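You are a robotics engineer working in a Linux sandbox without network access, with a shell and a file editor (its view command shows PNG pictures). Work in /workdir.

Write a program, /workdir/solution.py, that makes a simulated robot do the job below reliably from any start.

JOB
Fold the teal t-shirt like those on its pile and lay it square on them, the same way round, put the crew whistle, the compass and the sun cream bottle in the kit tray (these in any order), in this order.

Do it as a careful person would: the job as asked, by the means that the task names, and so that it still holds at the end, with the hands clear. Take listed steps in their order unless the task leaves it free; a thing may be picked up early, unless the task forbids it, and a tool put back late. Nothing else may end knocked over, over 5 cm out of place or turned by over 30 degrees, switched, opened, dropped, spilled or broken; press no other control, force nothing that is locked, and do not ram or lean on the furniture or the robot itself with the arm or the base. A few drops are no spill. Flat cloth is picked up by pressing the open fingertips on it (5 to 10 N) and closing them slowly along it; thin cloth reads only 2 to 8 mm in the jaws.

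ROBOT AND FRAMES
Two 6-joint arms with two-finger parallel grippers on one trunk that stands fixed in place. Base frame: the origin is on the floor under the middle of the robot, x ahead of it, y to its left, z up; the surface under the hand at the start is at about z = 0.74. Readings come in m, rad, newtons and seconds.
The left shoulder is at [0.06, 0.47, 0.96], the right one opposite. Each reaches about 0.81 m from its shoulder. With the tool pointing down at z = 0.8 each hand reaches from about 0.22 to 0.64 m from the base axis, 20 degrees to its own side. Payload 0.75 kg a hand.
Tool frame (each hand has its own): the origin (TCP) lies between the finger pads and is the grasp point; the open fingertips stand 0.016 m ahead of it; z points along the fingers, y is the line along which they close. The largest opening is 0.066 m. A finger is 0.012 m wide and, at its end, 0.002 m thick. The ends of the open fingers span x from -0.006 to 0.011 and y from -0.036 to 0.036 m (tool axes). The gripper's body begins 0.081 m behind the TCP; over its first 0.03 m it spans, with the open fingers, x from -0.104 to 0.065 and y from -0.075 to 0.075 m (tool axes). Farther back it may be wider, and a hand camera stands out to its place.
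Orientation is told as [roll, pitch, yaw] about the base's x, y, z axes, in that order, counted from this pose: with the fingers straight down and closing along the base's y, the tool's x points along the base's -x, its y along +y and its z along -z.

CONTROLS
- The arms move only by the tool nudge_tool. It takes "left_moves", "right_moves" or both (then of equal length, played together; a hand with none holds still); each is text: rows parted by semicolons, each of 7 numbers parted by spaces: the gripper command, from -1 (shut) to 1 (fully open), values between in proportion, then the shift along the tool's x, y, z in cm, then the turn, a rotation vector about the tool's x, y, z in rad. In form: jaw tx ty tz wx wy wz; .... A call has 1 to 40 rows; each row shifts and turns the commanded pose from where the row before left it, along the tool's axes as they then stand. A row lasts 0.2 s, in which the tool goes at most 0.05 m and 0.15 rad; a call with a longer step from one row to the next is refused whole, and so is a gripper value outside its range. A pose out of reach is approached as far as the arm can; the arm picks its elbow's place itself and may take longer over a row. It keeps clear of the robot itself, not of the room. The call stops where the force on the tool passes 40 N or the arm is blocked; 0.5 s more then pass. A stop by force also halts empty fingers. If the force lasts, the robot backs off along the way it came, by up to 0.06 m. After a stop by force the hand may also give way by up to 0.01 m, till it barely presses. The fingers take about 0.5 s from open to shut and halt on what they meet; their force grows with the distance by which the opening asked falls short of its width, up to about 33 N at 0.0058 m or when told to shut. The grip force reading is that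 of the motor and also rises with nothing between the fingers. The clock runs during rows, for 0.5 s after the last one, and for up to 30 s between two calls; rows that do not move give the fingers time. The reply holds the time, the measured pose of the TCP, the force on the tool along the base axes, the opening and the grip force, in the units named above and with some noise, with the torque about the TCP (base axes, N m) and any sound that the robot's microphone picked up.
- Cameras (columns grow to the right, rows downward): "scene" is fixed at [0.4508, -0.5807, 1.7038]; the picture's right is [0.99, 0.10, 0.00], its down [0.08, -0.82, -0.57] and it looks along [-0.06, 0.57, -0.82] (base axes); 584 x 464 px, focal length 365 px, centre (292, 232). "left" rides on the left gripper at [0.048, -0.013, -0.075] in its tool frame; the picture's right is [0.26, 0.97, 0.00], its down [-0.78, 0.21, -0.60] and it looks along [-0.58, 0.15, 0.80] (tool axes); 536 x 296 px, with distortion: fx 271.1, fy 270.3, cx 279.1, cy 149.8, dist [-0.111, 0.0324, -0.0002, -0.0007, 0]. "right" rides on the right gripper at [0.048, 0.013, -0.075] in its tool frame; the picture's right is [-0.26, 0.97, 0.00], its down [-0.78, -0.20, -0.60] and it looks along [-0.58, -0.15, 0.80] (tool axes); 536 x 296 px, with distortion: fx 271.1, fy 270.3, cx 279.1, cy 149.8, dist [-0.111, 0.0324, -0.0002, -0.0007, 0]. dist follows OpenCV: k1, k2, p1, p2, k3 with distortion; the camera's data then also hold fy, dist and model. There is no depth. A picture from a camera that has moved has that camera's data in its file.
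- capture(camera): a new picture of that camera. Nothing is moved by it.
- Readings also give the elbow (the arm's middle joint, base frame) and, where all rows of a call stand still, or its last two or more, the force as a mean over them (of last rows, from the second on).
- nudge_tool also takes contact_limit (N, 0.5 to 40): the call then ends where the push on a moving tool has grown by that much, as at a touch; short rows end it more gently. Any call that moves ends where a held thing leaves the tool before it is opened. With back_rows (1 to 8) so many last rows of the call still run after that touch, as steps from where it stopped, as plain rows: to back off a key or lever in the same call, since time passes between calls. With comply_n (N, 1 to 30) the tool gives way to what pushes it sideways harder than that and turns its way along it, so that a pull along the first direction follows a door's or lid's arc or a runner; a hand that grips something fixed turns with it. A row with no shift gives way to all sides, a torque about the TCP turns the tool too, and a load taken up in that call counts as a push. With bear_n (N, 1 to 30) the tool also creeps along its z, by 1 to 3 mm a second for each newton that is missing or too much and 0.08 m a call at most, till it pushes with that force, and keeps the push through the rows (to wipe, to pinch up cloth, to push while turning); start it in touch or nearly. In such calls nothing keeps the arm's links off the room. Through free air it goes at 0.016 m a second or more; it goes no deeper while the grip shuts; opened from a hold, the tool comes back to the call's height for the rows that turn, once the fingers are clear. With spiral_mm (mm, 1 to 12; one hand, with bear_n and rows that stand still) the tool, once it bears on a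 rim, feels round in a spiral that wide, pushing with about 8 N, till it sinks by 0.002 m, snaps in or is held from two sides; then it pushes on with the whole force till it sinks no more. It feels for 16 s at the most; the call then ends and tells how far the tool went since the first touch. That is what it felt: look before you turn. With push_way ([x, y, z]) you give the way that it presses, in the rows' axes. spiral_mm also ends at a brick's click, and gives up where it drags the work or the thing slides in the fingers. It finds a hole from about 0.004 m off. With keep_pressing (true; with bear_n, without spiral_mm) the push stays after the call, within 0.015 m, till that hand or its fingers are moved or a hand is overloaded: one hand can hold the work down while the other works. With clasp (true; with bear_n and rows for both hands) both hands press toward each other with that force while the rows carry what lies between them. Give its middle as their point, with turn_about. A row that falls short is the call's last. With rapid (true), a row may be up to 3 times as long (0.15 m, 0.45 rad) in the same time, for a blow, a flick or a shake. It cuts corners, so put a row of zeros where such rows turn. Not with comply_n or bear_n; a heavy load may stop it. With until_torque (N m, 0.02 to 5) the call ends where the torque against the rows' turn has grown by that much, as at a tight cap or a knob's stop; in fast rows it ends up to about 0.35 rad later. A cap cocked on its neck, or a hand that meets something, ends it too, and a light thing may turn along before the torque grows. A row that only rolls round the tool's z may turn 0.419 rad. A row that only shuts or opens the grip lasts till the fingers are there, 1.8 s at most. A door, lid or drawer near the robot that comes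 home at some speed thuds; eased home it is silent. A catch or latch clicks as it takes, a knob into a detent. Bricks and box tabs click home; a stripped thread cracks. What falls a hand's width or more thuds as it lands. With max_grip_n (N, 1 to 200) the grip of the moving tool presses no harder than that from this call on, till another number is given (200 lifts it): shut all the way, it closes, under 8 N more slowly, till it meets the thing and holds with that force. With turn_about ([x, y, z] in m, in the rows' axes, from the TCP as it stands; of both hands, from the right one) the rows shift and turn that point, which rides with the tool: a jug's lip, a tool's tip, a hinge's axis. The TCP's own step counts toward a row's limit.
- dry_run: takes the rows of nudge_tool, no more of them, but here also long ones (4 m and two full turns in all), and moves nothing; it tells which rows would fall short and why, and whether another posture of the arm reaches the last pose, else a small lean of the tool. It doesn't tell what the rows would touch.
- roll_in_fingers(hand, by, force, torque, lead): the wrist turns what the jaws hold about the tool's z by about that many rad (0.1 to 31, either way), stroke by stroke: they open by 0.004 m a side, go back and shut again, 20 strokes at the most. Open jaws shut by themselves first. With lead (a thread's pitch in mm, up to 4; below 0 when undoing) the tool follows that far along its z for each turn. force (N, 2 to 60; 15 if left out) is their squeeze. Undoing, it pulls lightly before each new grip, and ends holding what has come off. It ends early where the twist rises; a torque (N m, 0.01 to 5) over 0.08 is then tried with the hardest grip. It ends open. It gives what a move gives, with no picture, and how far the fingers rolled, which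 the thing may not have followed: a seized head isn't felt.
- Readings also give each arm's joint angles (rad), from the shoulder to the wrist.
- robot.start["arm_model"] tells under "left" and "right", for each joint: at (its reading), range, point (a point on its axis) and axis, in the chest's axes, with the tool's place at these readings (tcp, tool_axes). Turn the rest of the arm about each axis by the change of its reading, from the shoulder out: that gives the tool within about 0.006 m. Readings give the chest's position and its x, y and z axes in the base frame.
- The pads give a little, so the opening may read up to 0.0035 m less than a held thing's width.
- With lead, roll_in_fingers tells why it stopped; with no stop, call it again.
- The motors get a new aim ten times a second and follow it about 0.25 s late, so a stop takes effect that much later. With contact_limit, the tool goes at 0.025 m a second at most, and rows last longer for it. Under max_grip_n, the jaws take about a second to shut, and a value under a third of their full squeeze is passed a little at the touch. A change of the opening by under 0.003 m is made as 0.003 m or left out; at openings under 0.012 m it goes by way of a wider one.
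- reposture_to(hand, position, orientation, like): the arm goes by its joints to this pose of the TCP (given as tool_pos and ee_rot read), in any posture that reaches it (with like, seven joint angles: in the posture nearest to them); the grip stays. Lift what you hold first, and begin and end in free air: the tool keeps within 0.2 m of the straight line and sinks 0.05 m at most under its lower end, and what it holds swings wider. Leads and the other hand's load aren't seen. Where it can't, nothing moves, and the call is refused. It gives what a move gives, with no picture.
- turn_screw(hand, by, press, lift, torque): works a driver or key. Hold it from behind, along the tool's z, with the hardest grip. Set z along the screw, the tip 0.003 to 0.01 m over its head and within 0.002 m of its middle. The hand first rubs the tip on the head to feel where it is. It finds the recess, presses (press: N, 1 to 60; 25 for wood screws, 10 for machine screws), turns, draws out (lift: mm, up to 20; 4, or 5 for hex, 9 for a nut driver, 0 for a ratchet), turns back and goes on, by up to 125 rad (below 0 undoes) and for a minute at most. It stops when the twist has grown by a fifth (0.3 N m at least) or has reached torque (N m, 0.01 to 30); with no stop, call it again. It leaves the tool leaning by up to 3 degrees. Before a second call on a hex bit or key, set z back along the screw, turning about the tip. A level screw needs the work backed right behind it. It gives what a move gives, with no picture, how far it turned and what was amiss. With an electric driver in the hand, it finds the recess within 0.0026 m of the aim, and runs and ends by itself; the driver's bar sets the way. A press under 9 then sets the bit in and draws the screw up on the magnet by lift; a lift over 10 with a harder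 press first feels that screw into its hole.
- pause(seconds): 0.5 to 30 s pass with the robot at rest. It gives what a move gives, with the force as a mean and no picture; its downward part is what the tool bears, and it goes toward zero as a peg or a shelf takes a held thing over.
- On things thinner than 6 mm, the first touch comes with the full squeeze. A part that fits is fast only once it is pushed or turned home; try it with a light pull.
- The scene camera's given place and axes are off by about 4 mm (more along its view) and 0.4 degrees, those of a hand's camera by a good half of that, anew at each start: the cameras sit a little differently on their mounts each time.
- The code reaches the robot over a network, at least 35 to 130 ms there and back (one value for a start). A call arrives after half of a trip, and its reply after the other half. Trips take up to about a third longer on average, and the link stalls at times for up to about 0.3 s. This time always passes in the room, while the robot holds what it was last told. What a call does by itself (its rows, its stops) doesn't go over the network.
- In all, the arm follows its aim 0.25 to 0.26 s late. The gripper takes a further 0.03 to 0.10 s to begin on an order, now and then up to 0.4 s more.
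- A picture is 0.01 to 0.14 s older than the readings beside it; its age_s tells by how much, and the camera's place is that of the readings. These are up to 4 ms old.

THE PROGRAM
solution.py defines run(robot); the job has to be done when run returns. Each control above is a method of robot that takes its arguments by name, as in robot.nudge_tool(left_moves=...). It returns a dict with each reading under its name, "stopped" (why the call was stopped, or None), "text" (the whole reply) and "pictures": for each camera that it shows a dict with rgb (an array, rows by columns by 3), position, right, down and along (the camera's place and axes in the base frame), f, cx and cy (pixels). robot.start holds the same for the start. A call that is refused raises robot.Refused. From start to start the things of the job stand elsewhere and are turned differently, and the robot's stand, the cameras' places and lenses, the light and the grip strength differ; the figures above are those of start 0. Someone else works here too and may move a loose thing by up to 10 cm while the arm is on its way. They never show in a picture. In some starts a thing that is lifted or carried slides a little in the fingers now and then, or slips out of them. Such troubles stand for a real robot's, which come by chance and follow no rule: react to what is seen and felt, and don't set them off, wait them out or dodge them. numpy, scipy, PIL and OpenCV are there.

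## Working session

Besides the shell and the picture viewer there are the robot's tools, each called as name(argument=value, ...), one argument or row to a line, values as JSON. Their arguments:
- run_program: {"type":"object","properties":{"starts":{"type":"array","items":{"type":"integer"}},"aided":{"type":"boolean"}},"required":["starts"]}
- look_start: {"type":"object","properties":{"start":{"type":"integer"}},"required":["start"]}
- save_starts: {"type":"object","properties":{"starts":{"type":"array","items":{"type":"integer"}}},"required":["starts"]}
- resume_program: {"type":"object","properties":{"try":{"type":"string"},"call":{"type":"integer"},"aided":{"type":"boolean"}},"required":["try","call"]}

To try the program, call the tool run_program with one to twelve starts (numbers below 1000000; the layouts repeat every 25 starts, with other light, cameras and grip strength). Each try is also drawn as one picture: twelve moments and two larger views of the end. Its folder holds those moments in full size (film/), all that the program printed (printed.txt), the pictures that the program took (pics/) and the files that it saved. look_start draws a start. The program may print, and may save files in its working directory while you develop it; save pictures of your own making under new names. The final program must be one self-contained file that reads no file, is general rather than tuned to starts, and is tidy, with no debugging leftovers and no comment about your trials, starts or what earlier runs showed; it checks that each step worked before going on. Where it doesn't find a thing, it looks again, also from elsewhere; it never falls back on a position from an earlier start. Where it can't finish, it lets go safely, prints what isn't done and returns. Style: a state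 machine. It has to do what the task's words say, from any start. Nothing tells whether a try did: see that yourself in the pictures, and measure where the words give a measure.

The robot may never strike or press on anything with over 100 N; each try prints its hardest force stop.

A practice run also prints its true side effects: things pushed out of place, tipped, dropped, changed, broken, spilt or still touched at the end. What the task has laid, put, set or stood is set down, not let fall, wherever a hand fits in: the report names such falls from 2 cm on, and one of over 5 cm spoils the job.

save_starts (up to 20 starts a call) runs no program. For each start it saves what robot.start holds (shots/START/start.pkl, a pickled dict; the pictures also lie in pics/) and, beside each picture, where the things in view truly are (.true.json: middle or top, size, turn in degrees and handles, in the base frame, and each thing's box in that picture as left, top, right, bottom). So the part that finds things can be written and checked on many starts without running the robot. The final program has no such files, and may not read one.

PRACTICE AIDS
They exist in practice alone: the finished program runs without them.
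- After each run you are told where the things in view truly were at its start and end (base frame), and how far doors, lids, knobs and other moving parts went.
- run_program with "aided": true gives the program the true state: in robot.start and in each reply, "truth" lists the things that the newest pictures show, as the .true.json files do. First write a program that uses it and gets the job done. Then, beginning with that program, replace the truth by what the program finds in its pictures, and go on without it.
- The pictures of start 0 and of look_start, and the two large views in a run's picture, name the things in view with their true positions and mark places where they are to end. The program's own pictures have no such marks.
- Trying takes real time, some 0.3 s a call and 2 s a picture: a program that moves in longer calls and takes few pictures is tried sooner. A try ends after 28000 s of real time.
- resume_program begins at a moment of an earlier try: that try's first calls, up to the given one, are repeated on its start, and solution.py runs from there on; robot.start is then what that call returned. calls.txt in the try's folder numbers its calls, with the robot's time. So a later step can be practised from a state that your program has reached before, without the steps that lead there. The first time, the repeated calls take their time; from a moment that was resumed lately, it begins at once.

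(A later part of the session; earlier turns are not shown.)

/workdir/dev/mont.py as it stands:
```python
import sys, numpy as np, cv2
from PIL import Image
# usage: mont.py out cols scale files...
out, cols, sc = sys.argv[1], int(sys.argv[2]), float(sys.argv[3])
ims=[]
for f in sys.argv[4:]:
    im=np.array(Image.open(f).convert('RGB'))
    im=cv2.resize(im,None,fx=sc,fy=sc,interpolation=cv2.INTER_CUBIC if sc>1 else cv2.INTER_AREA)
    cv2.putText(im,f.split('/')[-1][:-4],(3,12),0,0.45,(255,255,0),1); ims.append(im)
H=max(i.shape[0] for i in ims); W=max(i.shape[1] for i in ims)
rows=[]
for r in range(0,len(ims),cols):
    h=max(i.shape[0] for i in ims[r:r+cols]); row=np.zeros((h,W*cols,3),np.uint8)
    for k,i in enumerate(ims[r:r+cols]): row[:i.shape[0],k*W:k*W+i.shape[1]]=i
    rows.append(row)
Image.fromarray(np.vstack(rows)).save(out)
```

View /workdir/dev/t.png

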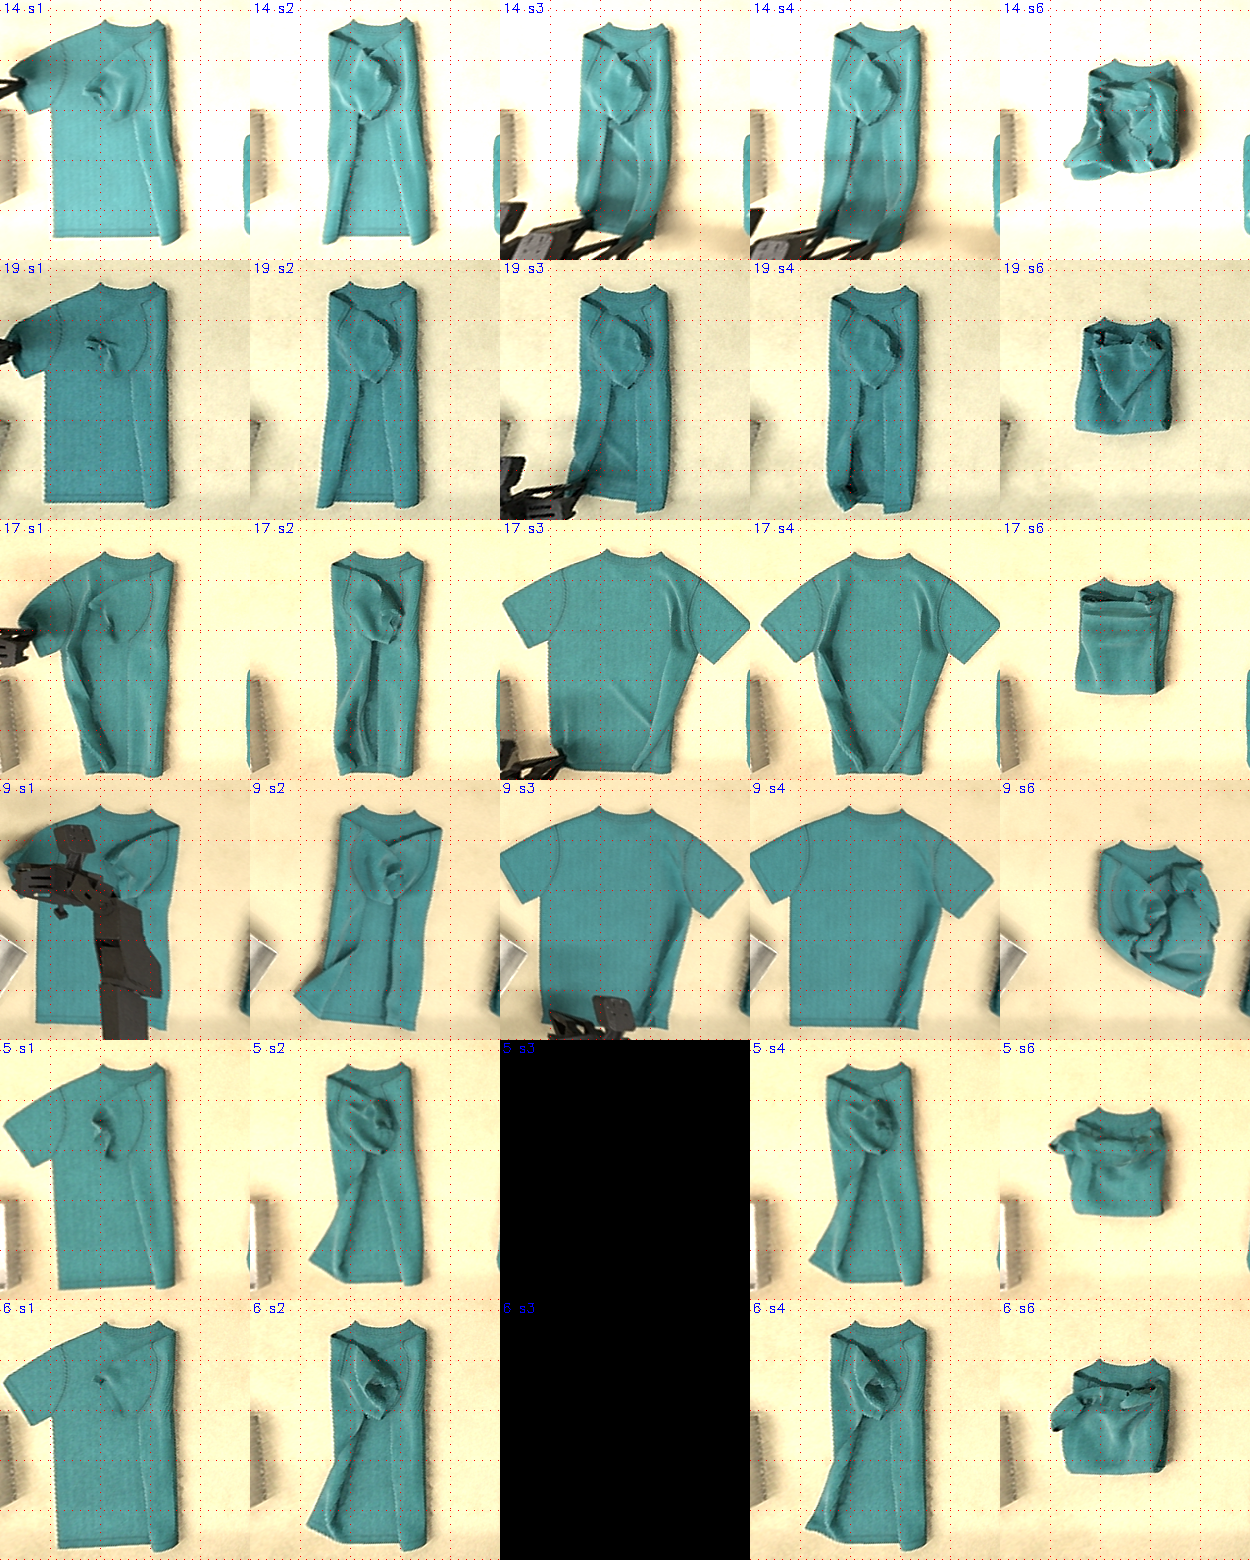

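```bash
cd /workdir; R=runs/006_start; python3 dev/mont.py dev/t.png 3 0.9 ${R}19/s7.png ${R}19/s8.png ${R}19/sb.png ${R}6/s7.png ${R}6/s9.png ${R}6/sb.png ${R}19/s7l.png ${R}6/s7l.png ${R}6/tr_1r.png; for s in 19 6 17 5; do grep -A9 ' s6 ' ${R}$s/log.txt | cut -c1-200| sed 's/  */ /g' | head -6; done
```

```text
 s6 c44 [[0.576, 0.001, 0.757], [0.589, 0.074, 0.747], [0.492, -0.007, 0.754], [0.496, 0.077, 0.756]] [0.591, 0.041, 0.742] 0.785
hover c45 t=79.2/597 r tip=[0.375 0.04 0.789] err=[-2. -1. -2.] rerr=[-0. 0. -0.] tilt=28 F=[1.2, 0.6, 2.9] gap=0.0584 ff=0.2 
press c46 t=80.9/602 r tip=[0.377 0.041 0.76 ] err=[-1. 0. 11.] rerr=[-1. -1. 1.] tilt=29 F=[-8.2, -16.3, 17.7] gap=0.0609 ff=0.1 
close c48 t=81.9/608 r tip=[0.376 0.042 0.758] err=[-27. 1. 23.] rerr=[-1. -0. 1.] tilt=29 F=[-3.0, -6.2, 0.5] gap=0.0528 ff=0.0 stopped in row 1 (right hand): the force on the tool passed its 
lift c50 t=84.7/634 r tip=[0.437 0.01 0.978] err=[ -1. -1. -22.] rerr=[-2. 2. -0.] tilt=16 F=[2.2, 2.2, -2.6] gap=0.0021 ff=33.2 
 s7 c51 [[0.497, -0.038, 0.752], [0.504, 0.068, 0.767], [0.455, -0.018, 0.796], [0.43, 0.062, 0.804]] [0.444, 0.025, 0.752] 0.987
 s6 c43 [[0.548, 0.017, 0.78], [0.469, 0.156, 0.782], [0.48, 0.046, 0.763], [0.498, 0.097, 0.754]] [0.584, 0.056, 0.742] 0.798
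hover c44 t=77.2/505 r tip=[0.381 0.054 0.784] err=[-2. -2. -2.] rerr=[ 0. 1. -0.] tilt=17 F=[2.4, 1.2, 1.6] gap=0.0608 ff=0.1 
press c45 t=78.5/510 r tip=[0.382 0.053 0.747] err=[-1. -3. 6.] rerr=[-1. 0. 0.] tilt=17 F=[-1.6, -3.5, 1.2] gap=0.0608 ff=0.1 stopped in row 3 (right hand): the force on the tool passed its lim
close c47 t=81.0/534 r tip=[0.409 0.061 0.744] err=[-3. 5. 12.] rerr=[ 1. 0. -0.] tilt=19 F=[-4.9, -6.3, 4.4] gap=0.0062 ff=3.9 
lift c49 t=83.7/559 r tip=[0.43 0.026 0.984] err=[ -1. 1. -16.] rerr=[-1. 1. -0.] tilt=19 F=[7.1, 8.3, 2.4] gap=0.0035 ff=28.4 
 s7 c50 [[0.47, -0.014, 0.794], [0.38, 0.085, 0.781], [0.474, 0.027, 0.902], [0.436, 0.06, 0.867]] [0.452, 0.032, 0.788] 1.008
 s6 c44 [[0.588, 0.026, 0.755], [0.564, 0.06, 0.748], [0.507, 0.031, 0.762], [0.516, 0.105, 0.751]] [0.596, 0.048, 0.742] 0.786
hover c45 t=76.2/666 r tip=[0.38 0.043 0.784] err=[ 1. -5. -1.] rerr=[-0. 0. -0.] tilt=17 F=[2.5, 2.0, 0.4] gap=0.0598 ff=0.0 
press c46 t=77.3/670 r tip=[0.379 0.047 0.75 ] err=[-1. -0. 6.] rerr=[-1. 0. 0.] tilt=17 F=[-9.5, -20.0, 15.5] gap=0.0598 ff=0.3 
close c48 t=78.4/677 r tip=[0.377 0.05 0.747] err=[-31. 2. 13.] rerr=[-0. 0. 1.] tilt=17 F=[3.1, 8.8, 4.0] gap=0.045 ff=0.1 stopped in row 2 (right hand): the force on the tool passed its lim
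lift c50 t=81.3/687 r tip=[0.442 0.018 0.982] err=[ -1. -1. -18.] rerr=[-2. 2. -0.] tilt=19 F=[2.9, 4.1, -1.2] gap=0.0 ff=25.6 
 s7 c51 [[0.586, 0.025, 0.755], [0.563, 0.06, 0.748], [0.504, 0.031, 0.761], [0.516, 0.105, 0.752]] [0.596, 0.048, 0.742] 0.781
 s6 c43 [[0.508, 0.02, 0.772], [0.511, 0.192, 0.767], [0.478, 0.043, 0.766], [0.468, 0.095, 0.756]] [0.572, 0.057, 0.742] 0.801
hover c44 t=78.8/486 r tip=[0.354 0.054 0.782] err=[-2. -3. -4.] rerr=[ 0. 0. -0.] tilt=17 F=[1.3, 3.0, 2.0] gap=0.0603 ff=0.1 
press c45 t=80.0/493 r tip=[0.356 0.055 0.749] err=[ 0. -2. 6.] rerr=[-1. -0. 0.] tilt=17 F=[-7.7, -15.1, 11.4] gap=0.0603 ff=0.1 
close c47 t=82.7/517 r tip=[0.377 0.062 0.737] err=[-8. 5. 3.] rerr=[ 0. -0. 1.] tilt=17 F=[-9.2, -11.7, 7.9] gap=0.0 ff=25.6 
lift c49 t=85.5/536 r tip=[0.419 0.029 0.97 ] err=[ -1. 3. -29.] rerr=[-3. 1. -0.] tilt=16 F=[-0.4, -1.6, -3.0] gap=0.0 ff=26.4 
 s7 c50 [[0.508, 0.02, 0.772], [0.511, 0.196, 0.769], [0.478, 0.043, 0.766], [0.468, 0.094, 0.755]] [0.573, 0.057, 0.742] 0.801
```

View /workdir/dev/t.png

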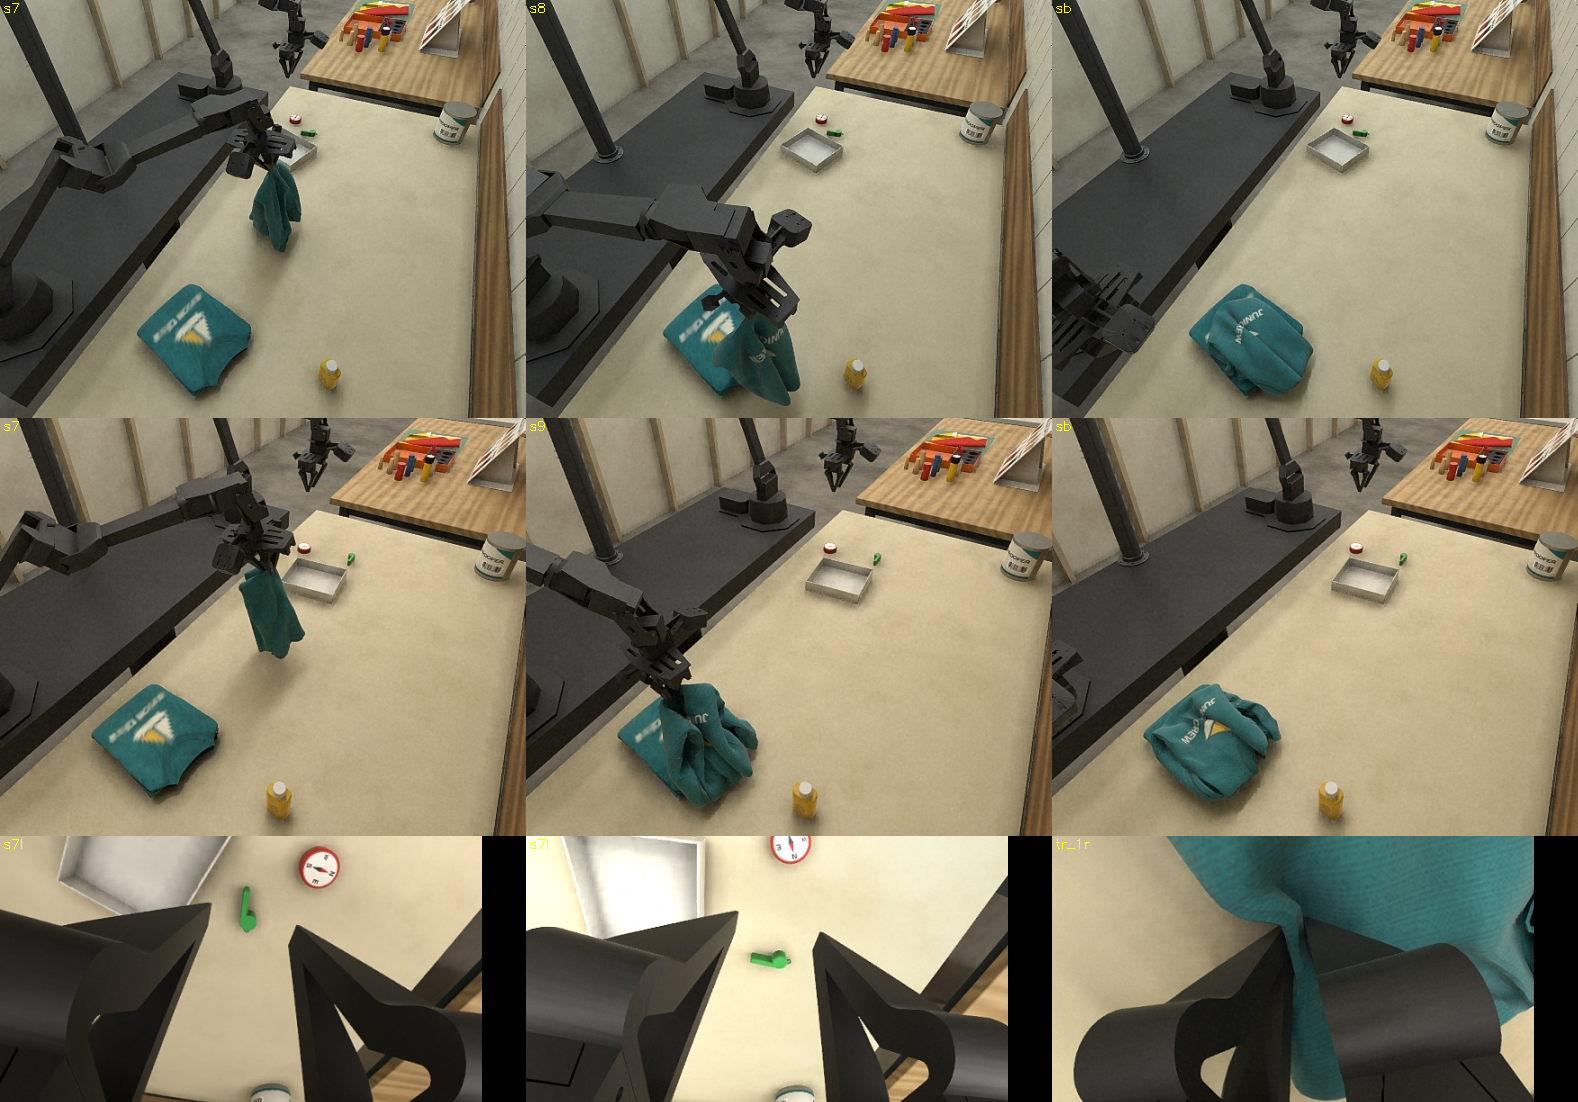

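```bash
cd /workdir; ls; ls dev runs; cat dev/lib1.py
```

```text
dev
pics
runs
shots
solution.py
start0
dev:
e1.py
e2.py
e3.py
e4.py
fake.py
fit.py
kin.py
lib0.py
lib1.py
m0.png
m1.png
m2.png
mont.py
montage.py
plat.py
rect.py
t.png
tops.py

runs:
003_start0
004_start12
004_start13
004_start17
004_start23
004_start3
004_start4
005_start14
005_start19
005_start9
006_start14
006_start17
006_start19
006_start5
006_start6
006_start9
import math, time, pickle, os
import numpy as np, cv2
from scipy.spatial.transform import Rotation as Rot
from PIL import Image
np.set_printoptions(precision=4, suppress=True, linewidth=200)
LOG=open('log.txt','w')
def log(*a): print(*a,file=LOG,flush=True)
import re
START=int(re.findall(r'start(\d+)',os.getcwd())[-1]) if 'start' in os.getcwd() else 0
R0 = np.diag([-1.0, 1.0, -1.0]); TABLE=0.741; TIP=0.016
SH = {'left': np.array([0.06, 0.47, 0.96]), 'right': np.array([0.06, -0.47, 0.96])}
SG = {'left':1,'right':-1}; HAND={1:'left',-1:'right'}
def rot_of(rpy): return Rot.from_euler('xyz', rpy).as_matrix() @ R0
def lean_rot(yaw, lean):
    return Rot.from_rotvec([lean[1], -lean[0], 0.0]).as_matrix() @ Rot.from_euler('z', yaw).as_matrix() @ R0
def slack(h, tip, R):
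    w = tip - (0.2+TIP) * R[:, 2] - SH[h]
    d = np.linalg.norm(w)
    a = math.acos(np.clip((0.3059**2 + d*d - 0.09) / (2*0.3059*max(d,0.01)), -1, 1))
    return min(0.596-d, 0.1*(math.asin(w[2]/d) + a - 0.18))
def solve(h, k):
    """k = x y z yaw leanx leany gap -> tcp, R, jaw"""
    tip=np.array(k[:3]); u=(tip-SH[h])[:2]; u/=np.linalg.norm(u); lean=np.array(k[4:6]); best=None
    for t in np.arange(0,1.05,0.005):
        R=lean_rot(k[3],lean+u*t); sl=slack(h,tip,R)
        if best is None or sl>best[0]: best=(sl,R)
        if sl>=0 or np.linalg.norm(lean+u*t)>1.0: break
    R=best[1]
    return tip-TIP*R[:,2], R, float(np.clip(k[6]/0.033-1,-1,1))
def K(x,y,z,yaw=0.0,lean=(0,0),gap=0.0): return np.array([x,y,z,yaw,lean[0],lean[1],gap],float)
class Bot:
    def __init__(s, robot):
        s.r = robot; s.last = robot.start; s.t0=time.time(); s.truth=robot.start.get('truth'); s.n=0
        s.p = {}; s.R = {}; s.k = {}
        for h in SH:
            s.sync(h); R=s.R[h]; z=R[:,2]; t=math.acos(min(1,-z[2])); lean=z[:2]/max(1e-9,np.linalg.norm(z[:2]))*t
            Q=Rot.from_rotvec([lean[1],-lean[0],0]).as_matrix().T@R@R0.T
            s.k[h]=K(*(s.p[h]+TIP*z),math.atan2(Q[1,0],Q[0,0]),lean,0 if s.last[h+'_finger_force']>3 else s.last[h+'_finger_gap'])
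    def pos(s, h): return np.array(s.last[h + '_tool_pos'])
    def rot(s, h): return rot_of(s.last[h + '_ee_rot'])
    def tip(s,h): return s.pos(h)+TIP*s.rot(h)[:,2]
    def sync(s, h): s.p[h] = s.pos(h); s.R[h] = s.rot(h)
    def show(s, tag, hands):
        for h in hands:
            e = Rot.from_matrix(s.rot(h) @ s.R[h].T).as_rotvec()
            log(f"{tag:8s} c{s.n} t={s.last['time']:.1f}/{time.time()-s.t0:.0f} {h[0]} tip={np.round(s.tip(h),3)} err={np.round((s.pos(h)-s.p[h])*1000)} rerr={np.round(np.degrees(e))} tilt={math.degrees(math.acos(min(1,-s.rot(h)[2,2]))):.0f} F={s.last[h+'_force']} gap={s.last[h+'_finger_gap']} ff={s.last[h+'_finger_force']}", s.last['stopped'] or '', [l for l in s.last['text'].split('\n') if 'short' in l or 'sound' in l or 'heard' in l] or '')
    def move(s, keys, tag='', step=0.03, **kw):
        """keys {hand:[K,...]} same count; one or more rows per key"""
        n=max(len(v) for v in keys.values()); rows={h:[] for h in keys}
        for i in range(n):
            tgt={h:v[min(i,len(v)-1)] for h,v in keys.items()}
            m=1
            while True:
                seg={h:[solve(h,s.k[h]+(tgt[h]-s.k[h])*j/m) for j in range(1,m+1)] for h in keys}
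                worst=0
                for h in keys:
                    p,R=s.p[h],s.R[h]
                    for q,Q,_ in seg[h]:
                        worst=max(worst,np.linalg.norm(q-p)/step,Rot.from_matrix(R.T@Q).magnitude()/0.145); p,R=q,Q
                if worst<=1 or m>60: break
                m=max(m+1,int(m*min(worst,40)*0.9))
                if m>1:
                    # spread any bookkeeping offset over the rows
                    pass
                if all(np.linalg.norm(solve(h,s.k[h])[0]-s.p[h])<1e-6 for h in keys): continue
                for h in keys:
                    q,Q,j=solve(h,s.k[h]); d=np.linalg.norm(q-s.p[h]); w=Rot.from_matrix(s.R[h].T@Q).magnitude()
                need=max(max(np.linalg.norm(solve(h,s.k[h])[0]-s.p[h])/step,Rot.from_matrix(s.R[h].T@solve(h,s.k[h])[1]).magnitude()/0.145) for h in keys)
                if need>0.3:
                    c=math.ceil(need)
                    for h in keys:
                        q,Q,j=solve(h,s.k[h]); p,R=s.p[h],s.R[h]; w=Rot.from_matrix(R.T@Q).as_rotvec()
                        for a in range(1,c+1): s._row(rows[h],h,p+(q-p)*a/c,R@Rot.from_rotvec(w*a/c).as_matrix(),j)
                    m=1
            for h in keys:
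                for q,Q,j in seg[h]: s._row(rows[h],h,q,Q,j)
                s.k[h]=tgt[h].copy()
        N=len(next(iter(rows.values())))
        for i in range(0,N,40):
            s.last=s.r.nudge_tool(**{h+'_moves':'; '.join(v[i:i+40]) for h,v in rows.items()},**kw); s.n+=1
            if s.last['stopped']: break
        s.show(tag,keys)
        if s.last['stopped']:
            for h in keys: s.sync(h); s.k[h][:3]=s.tip(h)
    def _row(s,rows,h,q,Q,j):
        d=s.R[h].T@(q-s.p[h])*100; w=Rot.from_matrix(s.R[h].T@Q).as_rotvec()
        rows.append('%.3f %.4f %.4f %.4f %.5f %.5f %.5f'%(j,*d,*w)); s.p[h]=q; s.R[h]=Q
    def at(s,h,**kw):
        k=s.k[h].copy()
        for n,v in kw.items():
            if n=='lean': k[4:6]=v
            elif n[0]=='d': k['xyz'.index(n[1])]+=v
            else: k[{'x':0,'y':1,'z':2,'yaw':3,'gap':6}[n]]=v
        return k
    def snap(s, cam, name):
        out = s.r.capture(camera=cam); s.n+=1
        pickle.dump(out['pictures'][cam],open(name+'.pkl','wb'))
        Image.fromarray(out['pictures'][cam]['rgb']).save(name + '.png')
        if cam=='scene' and out.get('truth'):
            s.truth=out['truth']; t=s.thing('teal t-shirt')
            if t: log('   ',name,'c%d'%s.n,t['own_corners'],t['neck'],t['top_z'])
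        return out
    def thing(s,name,high=False):
        c=[t for t in s.truth if t['name']==name and 'centre' in t]
        return max(c,key=lambda t:t['centre'][2]) if c else None
    def pinch(s, spec, gap=0.036, press=0.007, top=0.0, rows=6, name=None):
        """spec {hand:(inner finger xy, outward direction, yaw, lean)}"""
        def key(h,w,z):
            m,e,yaw,lean=spec[h]
            k=K(m[0],m[1],TABLE,yaw,lean,w); R=solve(h,k)[1]; a=R[:,1]*np.sign(R[:2,1]@e)
            k[:2]+=a[:2]*w/2; k[2]=z+abs(a[2])*(w/2+0.002)+0.006*abs(R[2,0])
            return k
        hov={h:key(h,gap,TABLE+0.07+top) for h in spec}
        hi={h:hov[h].copy() for h in spec}
        for h in spec: hi[h][2]=max(0.87,hov[h][2]+0.02); hi[h][0]=max(hi[h][0],0.26)
        s.move({h:[hi[h],hov[h],key(h,gap,TABLE+0.025+top)] for h in spec},'hover',step=0.045)
        for h in spec: s.sync(h)
        s.move({h:[key(h,gap,TABLE+0.008+top),key(h,gap,TABLE-press),key(h,gap,TABLE-press)] for h in spec},'press')
        if name:
            for h in spec: s.snap(h,name+'_0'+h[0])
        s.move({h:[key(h,w,TABLE-press) for w in np.linspace(gap,0,rows+1)[1:]]+[key(h,0,TABLE-press)] for h in spec},'close')
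        if name:
            for h in spec: s.snap(h,name+'_1'+h[0])
```

```bash
cd /workdir; cat dev/e4.py; cat dev/fake.py; cat dev/tops.py; cat dev/rect.py; cat dev/kin.py; cat dev/mont.py
```

```text
VF=0.092
def arc(b,h,a,c,hgt,z1,n=6,**kw):
    """half ellipse from xy a to xy c"""
    out=[]
    for t in np.linspace(0,math.pi,n+1)[1:]:
        f=(1-math.cos(t))/2; f=0.5*f+0.5*t/math.pi
        xy=np.asarray(a)+(np.asarray(c)-a)*f
        out.append(b.at(h,x=xy[0],y=xy[1],z=TABLE+hgt*math.sin(t)+z1*f+(0.012 if t<2 else 0),**kw))
    return out
def let_go(b,dirs,sweep=0.03,up=0.10,gap=0.02):
    ks={}
    for h,d in dirs.items():
        d=np.asarray(d,float)
        ks[h]=[b.at(h,gap=gap,dz=0.002),b.at(h,gap=gap,dz=0.003),b.at(h,gap=gap,dx=d[0]*sweep,dy=d[1]*sweep,dz=0.012),b.at(h,gap=gap,dx=d[0]*sweep*0.7,dy=d[1]*sweep*0.7,dz=up)]
    b.move(ks,'letgo',step=0.03)
def park(b,hands):
    b.move({h:[b.at(h,z=0.92),K(0.30,0.5*SG[h],0.98,0,(0,0),0.036)] for h in hands},'park',step=0.048)
def shirt(b):
    t=b.thing('teal t-shirt'); c=np.array(t['own_corners'])[:,:2]
    return {'hem':{-1:c[0],1:c[1]},'tip':{1:c[2],-1:c[3]},'neck':np.array(t['neck'][:2])}
def sleeve_spec(S,s): return (S['tip'][s]+[-0.030,-s*0.040],np.array([0,s]),0.0,(0,0))
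def hem_spec(S,s): return (S['hem'][s]+[0.027,-s*0.024],np.array([0,s]),0.0,(0,0))
def run(robot):
    b=Bot(robot); V=VARIANTS[START]; log(V)
    S=shirt(b); xh=S['hem'][1][0]; yc=S['neck'][1]; pile=b.thing('folded teal t-shirt')
    gap=V.get('gap',0.036); press=V.get('press',0.007)
    park(b,['left','right'])
    def fold(items,tag):
        ks={}
        for h,(u,v,s) in items.items():
            r=v-VF
            ks[h]=arc(b,h,b.k[h][:2],[xh+u,yc+s*(VF-r+0.004)],0.8*r,0.016)
        b.move(ks,tag)
        let_go(b,{h:(0,-it[2]) for h,it in items.items()})
    SL=(0.317,0.2125); HM=(0.027,0.1425)
    def sleeves():
        S=shirt(b)
        b.pinch({HAND[s]:sleeve_spec(S,s) for s in (1,-1)},gap,press,name='sl')
        fold({'right':(*SL,-1)},'sleeveR'); park(b,['right']); b.snap('scene','s1')
        fold({'left':(*SL,1)},'sleeveL'); park(b,['left']); b.snap('scene','s2')
    def hems():
        S=shirt(b)
        b.pinch({HAND[s]:hem_spec(S,s) for s in (1,-1)},gap,press,name='hm')
        fold({'right':(*HM,-1)},'hemR'); park(b,['right']); b.snap('scene','s3')
        fold({'left':(*HM,1)},'hemL'); park(b,['left']); b.snap('scene','s4')
    if V['side']=='Q': sleeves(); hems()
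    if V['side']=='H': hems(); sleeves()
    if V['side']=='P':
        b.pinch({'right':sleeve_spec(S,-1),'left':hem_spec(S,-1)},gap,press,name='p')
        fold({'right':(*SL,-1),'left':(*HM,-1)},'sideR'); park(b,['left','right']); b.snap('scene','s1')
        S=shirt(b); b.pinch({'left':sleeve_spec(S,1)},gap,press,name='sl')
        fold({'left':(*SL,1)},'sleeveL'); park(b,['left']); b.snap('scene','s2')
        S=shirt(b); b.pinch({'left':hem_spec(S,1)},gap,press,name='hm')
        fold({'left':(*HM,1)},'hemL'); park(b,['left']); b.snap('scene','s4')
    # half fold
    S=shirt(b); x0=(S['hem'][1][0]+S['hem'][-1][0])/2; ug=0.032
    b.pinch({HAND[s]:((x0+ug,yc+s*0.062),np.array([-1,0]),s*math.pi/2,(-0.1,-s*0.27)) for s in (1,-1)},0.04,press,name='hf')
    b.move({h:[b.at(h,z=0.80,dx=0.01),b.at(h,z=0.94,x=0.29,lean=(0,-SG[h]*0.27))] for h in SH},'lift')
    b.snap('scene','s5'); S=shirt(b)
    xe=S['neck'][0]-0.01-ug; r=(0.425-2*ug)/2; xf=xe-r
    ks={}
    for h in SH:
        ks[h]=[b.at(h,x=xf+r*(0.5*math.sin(t)+0.5*t/(math.pi/2)),y=S['neck'][1]+SG[h]*0.062,z=TABLE+0.022+0.85*r*math.cos(t)) for t in np.linspace(0,math.pi/2,5)]
    b.move(ks,'half'); let_go(b,{h:(1,0) for h in SH}); park(b,['left','right']); b.snap('scene','s6')
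    # transfer
    S=shirt(b); xe=S['neck'][0]-0.435+0.2125; h='right'; dg=V.get('deep',0.035)
    b.pinch({h:((xe+dg,S['neck'][1]),np.array([-1,0]),-math.pi/2,(V.get('scoop',0.3),0))},0.06,press,top=0.01,rows=8,name='tr')
    b.move({h:[b.at(h,z=0.80,dx=0.01),b.at(h,z=1.0,x=xe+0.07,dy=-0.03,lean=(0,0))]},'lift')
    b.snap('scene','s7'); b.snap('left','s7l')
    a=math.radians(pile['yaw']+90); u=np.array([math.cos(a),math.sin(a)]); c=np.array(pile['centre'][:2])
    far=c+u*0.125; L=0.229-dg; end=c+u*(0.1145-L)
    b.move({h:[b.at(h,z=1.03,y=-0.1,x=0.42,yaw=0.0),b.at(h,x=far[0],y=far[1],z=1.03,yaw=math.pi/2+a)]},'carry')
    b.snap('scene','s8')
    ks=[b.at(h,z=0.782+L+0.015)]
    for f in np.linspace(0,1,6)[1:]:
        xy=far+(end-far)*f; ks.append(b.at(h,x=xy[0],y=xy[1],z=0.80+L*(1-f)+0.02*math.sin(math.pi*f),lean=u*0.3*f))
    b.move({h:ks[:4]},'lay',step=0.025); b.snap('scene','s9'); b.move({h:ks[4:]},'lay',step=0.025); b.snap('scene','sa')
    let_go(b,{h:-u},gap=0.035,sweep=0.025); park(b,[h]); b.snap('scene','sb')
VARIANTS={14:dict(side='Q'),19:dict(side='Q',gap=0.044,scoop=0.5),17:dict(side='H'),9:dict(side='H',press=0.004,scoop=0.15),5:dict(side='P'),6:dict(side='P',press=0.01,deep=0.05)}
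"""kinematic stand-in: checks row limits and counts time"""
import pickle, sys, os, json, numpy as np, importlib.util
from scipy.spatial.transform import Rotation as Rot
R0=np.diag([-1.,1,-1])
class Fake:
    class Refused(Exception): pass
    def __init__(s,n):
        s.start=pickle.load(open(f'/workdir/shots/{n}/start.pkl','rb')); s.start['truth']=json.load(open(f'/workdir/shots/{n}/pics/000_scene.true.json'))['things']
        s.st=dict(s.start); s.calls=0
    def nudge_tool(s,**kw):
        s.calls+=1; n=set()
        for h in ('left','right'):
            if h+'_moves' not in kw: continue
            p=np.array(s.st[h+'_tool_pos']); R=Rot.from_euler('xyz',s.st[h+'_ee_rot']).as_matrix()@R0
            rows=kw[h+'_moves'].split(';'); n.add(len(rows)); assert 1<=len(rows)<=40
            for r in rows:
                v=np.array(r.split(),float); assert abs(v[0])<=1 and np.linalg.norm(v[1:4])<=5 and np.linalg.norm(v[4:])<=0.15,(r,)
                p=p+R@v[1:4]/100; R=R@Rot.from_rotvec(v[4:]).as_matrix()
            s.st[h+'_tool_pos']=list(p); s.st[h+'_ee_rot']=list(Rot.from_matrix(R@R0.T).as_euler('xyz')); s.st[h+'_finger_gap']=max(0.004,(v[0]+1)*0.033)
        assert len(n)==1
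        s.st['time']+=0.2*n.pop()+0.6; s.st['pictures']={}
        return dict(s.st)
    def capture(s,camera):
        s.calls+=1
        return dict(s.st,pictures={camera:s.start['pictures'][camera]})
if __name__=='__main__':
    n=int(sys.argv[1]); d=f'/tmp/fake_start{n}'; os.makedirs(d,exist_ok=True); os.chdir(d)
    sp=importlib.util.spec_from_file_location('sol','/workdir/solution.py'); m=importlib.util.module_from_spec(sp); sp.loader.exec_module(m)
    f=Fake(n); m.run(f); print('time',f.st['time'],'calls',f.calls)
import sys; sys.path.insert(0,'/workdir/dev')
from rect import *
import glob, os
# usage: tops.py run starts names [x0 x1 y0 y1 z res]
run=sys.argv[1]; starts=sys.argv[2].split(','); names=sys.argv[3].split(',')
x0,x1,y0,y1,z,res=[float(v) for v in sys.argv[4:10]] if len(sys.argv)>4 else (0.2,0.72,-0.2,0.3,0.746,0.002)
rows=[]
for s in starts:
    row=[]
    d=glob.glob(f'/workdir/runs/{run}_start{s}*')[0]
    for n in names:
        f=f'{d}/{n}.pkl'
        if os.path.exists(f):
            im=top(pickle.load(open(f,'rb')),z,x0,x1,y0,y1,res,grid=False)
            im=np.clip(im.astype(float)*1.35,0,255).astype(np.uint8)
            for x in np.arange(0.2,x1,0.1): im[min(im.shape[0]-1,max(0,int(round((x1-x)/res)))),::8]=(255,0,0)
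            for y in np.arange(-0.6,y1,0.1):
                c=int(round((y1-y)/res))
                if 0<=c<im.shape[1]: im[::8,c]=(255,0,0)
        else: im=np.zeros((len(np.arange(x1,x0,-res)),len(np.arange(y1,y0,-res)),3),np.uint8)
        cv2.putText(im,f'{s} {n}',(2,12),0,0.45,(0,0,255),1); row.append(im)
    rows.append(np.hstack(row))
Image.fromarray(np.vstack(rows)).save('/workdir/dev/t.png')
import pickle, numpy as np, cv2, sys, json
from PIL import Image
def project(cam,P):
    d=P-np.asarray(cam['position'])
    z=d@np.asarray(cam['along']); x=d@np.asarray(cam['right'])/z; y=d@np.asarray(cam['down'])/z
    if 'dist' in cam:
        k1,k2,p1,p2,k3=cam['dist']; r2=x*x+y*y
        g=1+k1*r2+k2*r2*r2+k3*r2**3
        x,y=x*g+2*p1*x*y+p2*(r2+2*x*x), y*g+p1*(r2+2*y*y)+2*p2*x*y
    return np.stack([cam['f']*x+cam['cx'],cam.get('fy',cam['f'])*y+cam['cy']],-1)
def top(cam,z,x0=0.15,x1=0.75,y0=-0.5,y1=0.7,res=0.001,grid=True):
    xs=np.arange(x1,x0,-res); ys=np.arange(y1,y0,-res)
    X,Y=np.meshgrid(xs,ys,indexing='ij')
    uv=project(cam,np.stack([X,Y,np.full_like(X,z)],-1)).astype(np.float32)-0.5
    im=cv2.remap(cam['rgb'],uv[...,0],uv[...,1],cv2.INTER_CUBIC)
    if grid:
        for x in np.arange(0.2,x1,0.1):
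            r=int(round((x1-x)/res)); 
            if 0<=r<im.shape[0]:
                im[r,::4]=(255,0,0); cv2.putText(im,'%.1f'%x,(2,r-2),0,0.4,(255,0,0),1)
        for y in np.arange(-0.6,y1,0.1):
            c=int(round((y1-y)/res)); 
            if 0<=c<im.shape[1]:
                im[::4,c]=(255,0,0); cv2.putText(im,'%.1f'%y,(c+2,10),0,0.4,(255,0,0),1)
    return im
if __name__=='__main__':
    ims=[]
    for s in (23,4):
        d=pickle.load(open(f'shots/{s}/start.pkl','rb'))
        ims.append(top(d['pictures']['scene'],0.743))
    Image.fromarray(np.vstack(ims)).save('dev/t.png')
import numpy as np, pickle, math
from scipy.spatial.transform import Rotation as Rot
np.set_printoptions(precision=4, suppress=True, linewidth=200)
R0 = np.diag([-1.0, 1.0, -1.0])
def rot_of(rpy): return Rot.from_euler('xyz', rpy).as_matrix() @ R0
class Kin:
    def __init__(s, m, chest):
        k=[0,1,3,4,5,6]; s.k=k
        s.at=np.array(m['at'])[k]; s.pt=np.array(m['point'])[k]+chest; s.ax=np.array(m['axis'])[k]; s.ax/=np.linalg.norm(s.ax,axis=1)[:,None]
        s.tcp=np.array(m['tcp'])+chest; U,_,V=np.linalg.svd(np.array(m['tool_axes']).T); s.R=U@V
    def fk(s,q):
        R=np.eye(3); t=np.zeros(3); A=[];P=[]
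        for i in range(6):
            A.append(R@s.ax[i]); P.append(R@s.pt[i]+t)
            Q=Rot.from_rotvec(s.ax[i]*(q[i]-s.at[i])).as_matrix()
            t=t+R@(s.pt[i]-Q@s.pt[i]); R=R@Q
        p=R@s.tcp+t; A=np.array(A)
        J=np.vstack([np.cross(A,p-np.array(P)).T,A.T])
        return p,R@s.R,J
    def ik(s,p,R,q):
        q=q.copy()
        for _ in range(30):
            a,B,J=s.fk(q); e=np.r_[p-a,Rot.from_matrix(R@B.T).as_rotvec()]
            if np.abs(e).max()<1e-5: break
            q+=np.linalg.solve(J.T@J+1e-5*np.eye(6),J.T@e)
        return q
import sys, numpy as np, cv2
from PIL import Image
# usage: mont.py out cols scale files...
out, cols, sc = sys.argv[1], int(sys.argv[2]), float(sys.argv[3])
ims=[]
for f in sys.argv[4:]:
    im=np.array(Image.open(f).convert('RGB'))
    im=cv2.resize(im,None,fx=sc,fy=sc,interpolation=cv2.INTER_CUBIC if sc>1 else cv2.INTER_AREA)
    cv2.putText(im,f.split('/')[-1][:-4],(3,12),0,0.45,(255,255,0),1); ims.append(im)
H=max(i.shape[0] for i in ims); W=max(i.shape[1] for i in ims)
rows=[]
for r in range(0,len(ims),cols):
    h=max(i.shape[0] for i in ims[r:r+cols]); row=np.zeros((h,W*cols,3),np.uint8)
    for k,i in enumerate(ims[r:r+cols]): row[:i.shape[0],k*W:k*W+i.shape[1]]=i
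    rows.append(row)
Image.fromarray(np.vstack(rows)).save(out)
```

View /workdir/start0/pics/000_scene.png

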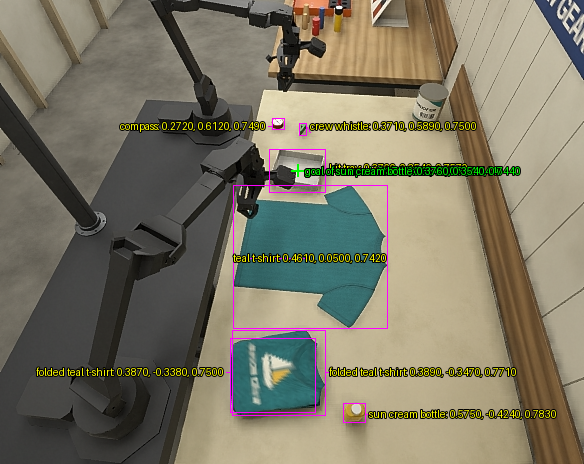

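```bash
cd /workdir; python3 - <<'E'
import json
for t in json.load(open('shots/0/pics/000_scene.true.json'))['things']:
    if 'shirt' in t['name']: print(t)
E
ls runs/006_start19; python3 dev/mont.py dev/m0.png 3 0.85 runs/006_start19/s6.png runs/006_start19/s7.png runs/006_start19/s8.png runs/006_start19/s9.png runs/006_start19/sa.png runs/006_start19/sb.png
```

```text
{'name': 'teal t-shirt', 'centre': [0.461, 0.05, 0.742], 'corners': [[0.229, -0.117, 0.742], [0.576, -0.203, 0.743], [0.576, 0.302, 0.743], [0.23, 0.216, 0.742]], 'top_z': 0.748, 'own_corners': [[0.229, -0.117, 0.742], [0.23, 0.216, 0.742], [0.576, 0.302, 0.743], [0.576, -0.203, 0.743]], 'lies_open': 1.0, 'neck': [0.664, 0.05, 0.742], 'box': [233, 185, 387, 328]}
{'name': 'folded teal t-shirt', 'centre': [0.389, -0.347, 0.771], 'size': [0.189, 0.229, 0.021], 'yaw': -77.0, 'tilt': 0, 'foot_top_z': [0.761, 0.782], 'box': [232, 330, 325, 415]}
{'name': 'folded teal t-shirt', 'centre': [0.387, -0.338, 0.75], 'size': [0.189, 0.229, 0.021], 'yaw': -79.0, 'tilt': 0, 'foot_top_z': [0.738, 0.762], 'box': [230, 338, 315, 412]}
calls.txt
film
film.png
hf_0l.pkl
hf_0l.png
hf_0r.pkl
hf_0r.png
hf_1l.pkl
hf_1l.png
hf_1r.pkl
hf_1r.png
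hm_0l.pkl
hm_0l.png
hm_0r.pkl
hm_0r.png
hm_1l.pkl
hm_1l.png
hm_1r.pkl
hm_1r.png
log.txt
pics
printed.txt
s1.pkl
s1.png
s2.pkl
s2.png
s3.pkl
s3.png
s4.pkl
s4.png
s5.pkl
s5.png
s6.pkl
s6.png
s7.pkl
s7.png
s7l.pkl
s7l.png
s8.pkl
s8.png
s9.pkl
s9.png
sa.pkl
sa.png
sb.pkl
sb.png
sl_0l.pkl
sl_0l.png
sl_0r.pkl
sl_0r.png
sl_1l.pkl
sl_1l.png
sl_1r.pkl
sl_1r.png
solution.py
tr_0r.pkl
tr_0r.png
tr_1r.pkl
tr_1r.png
```

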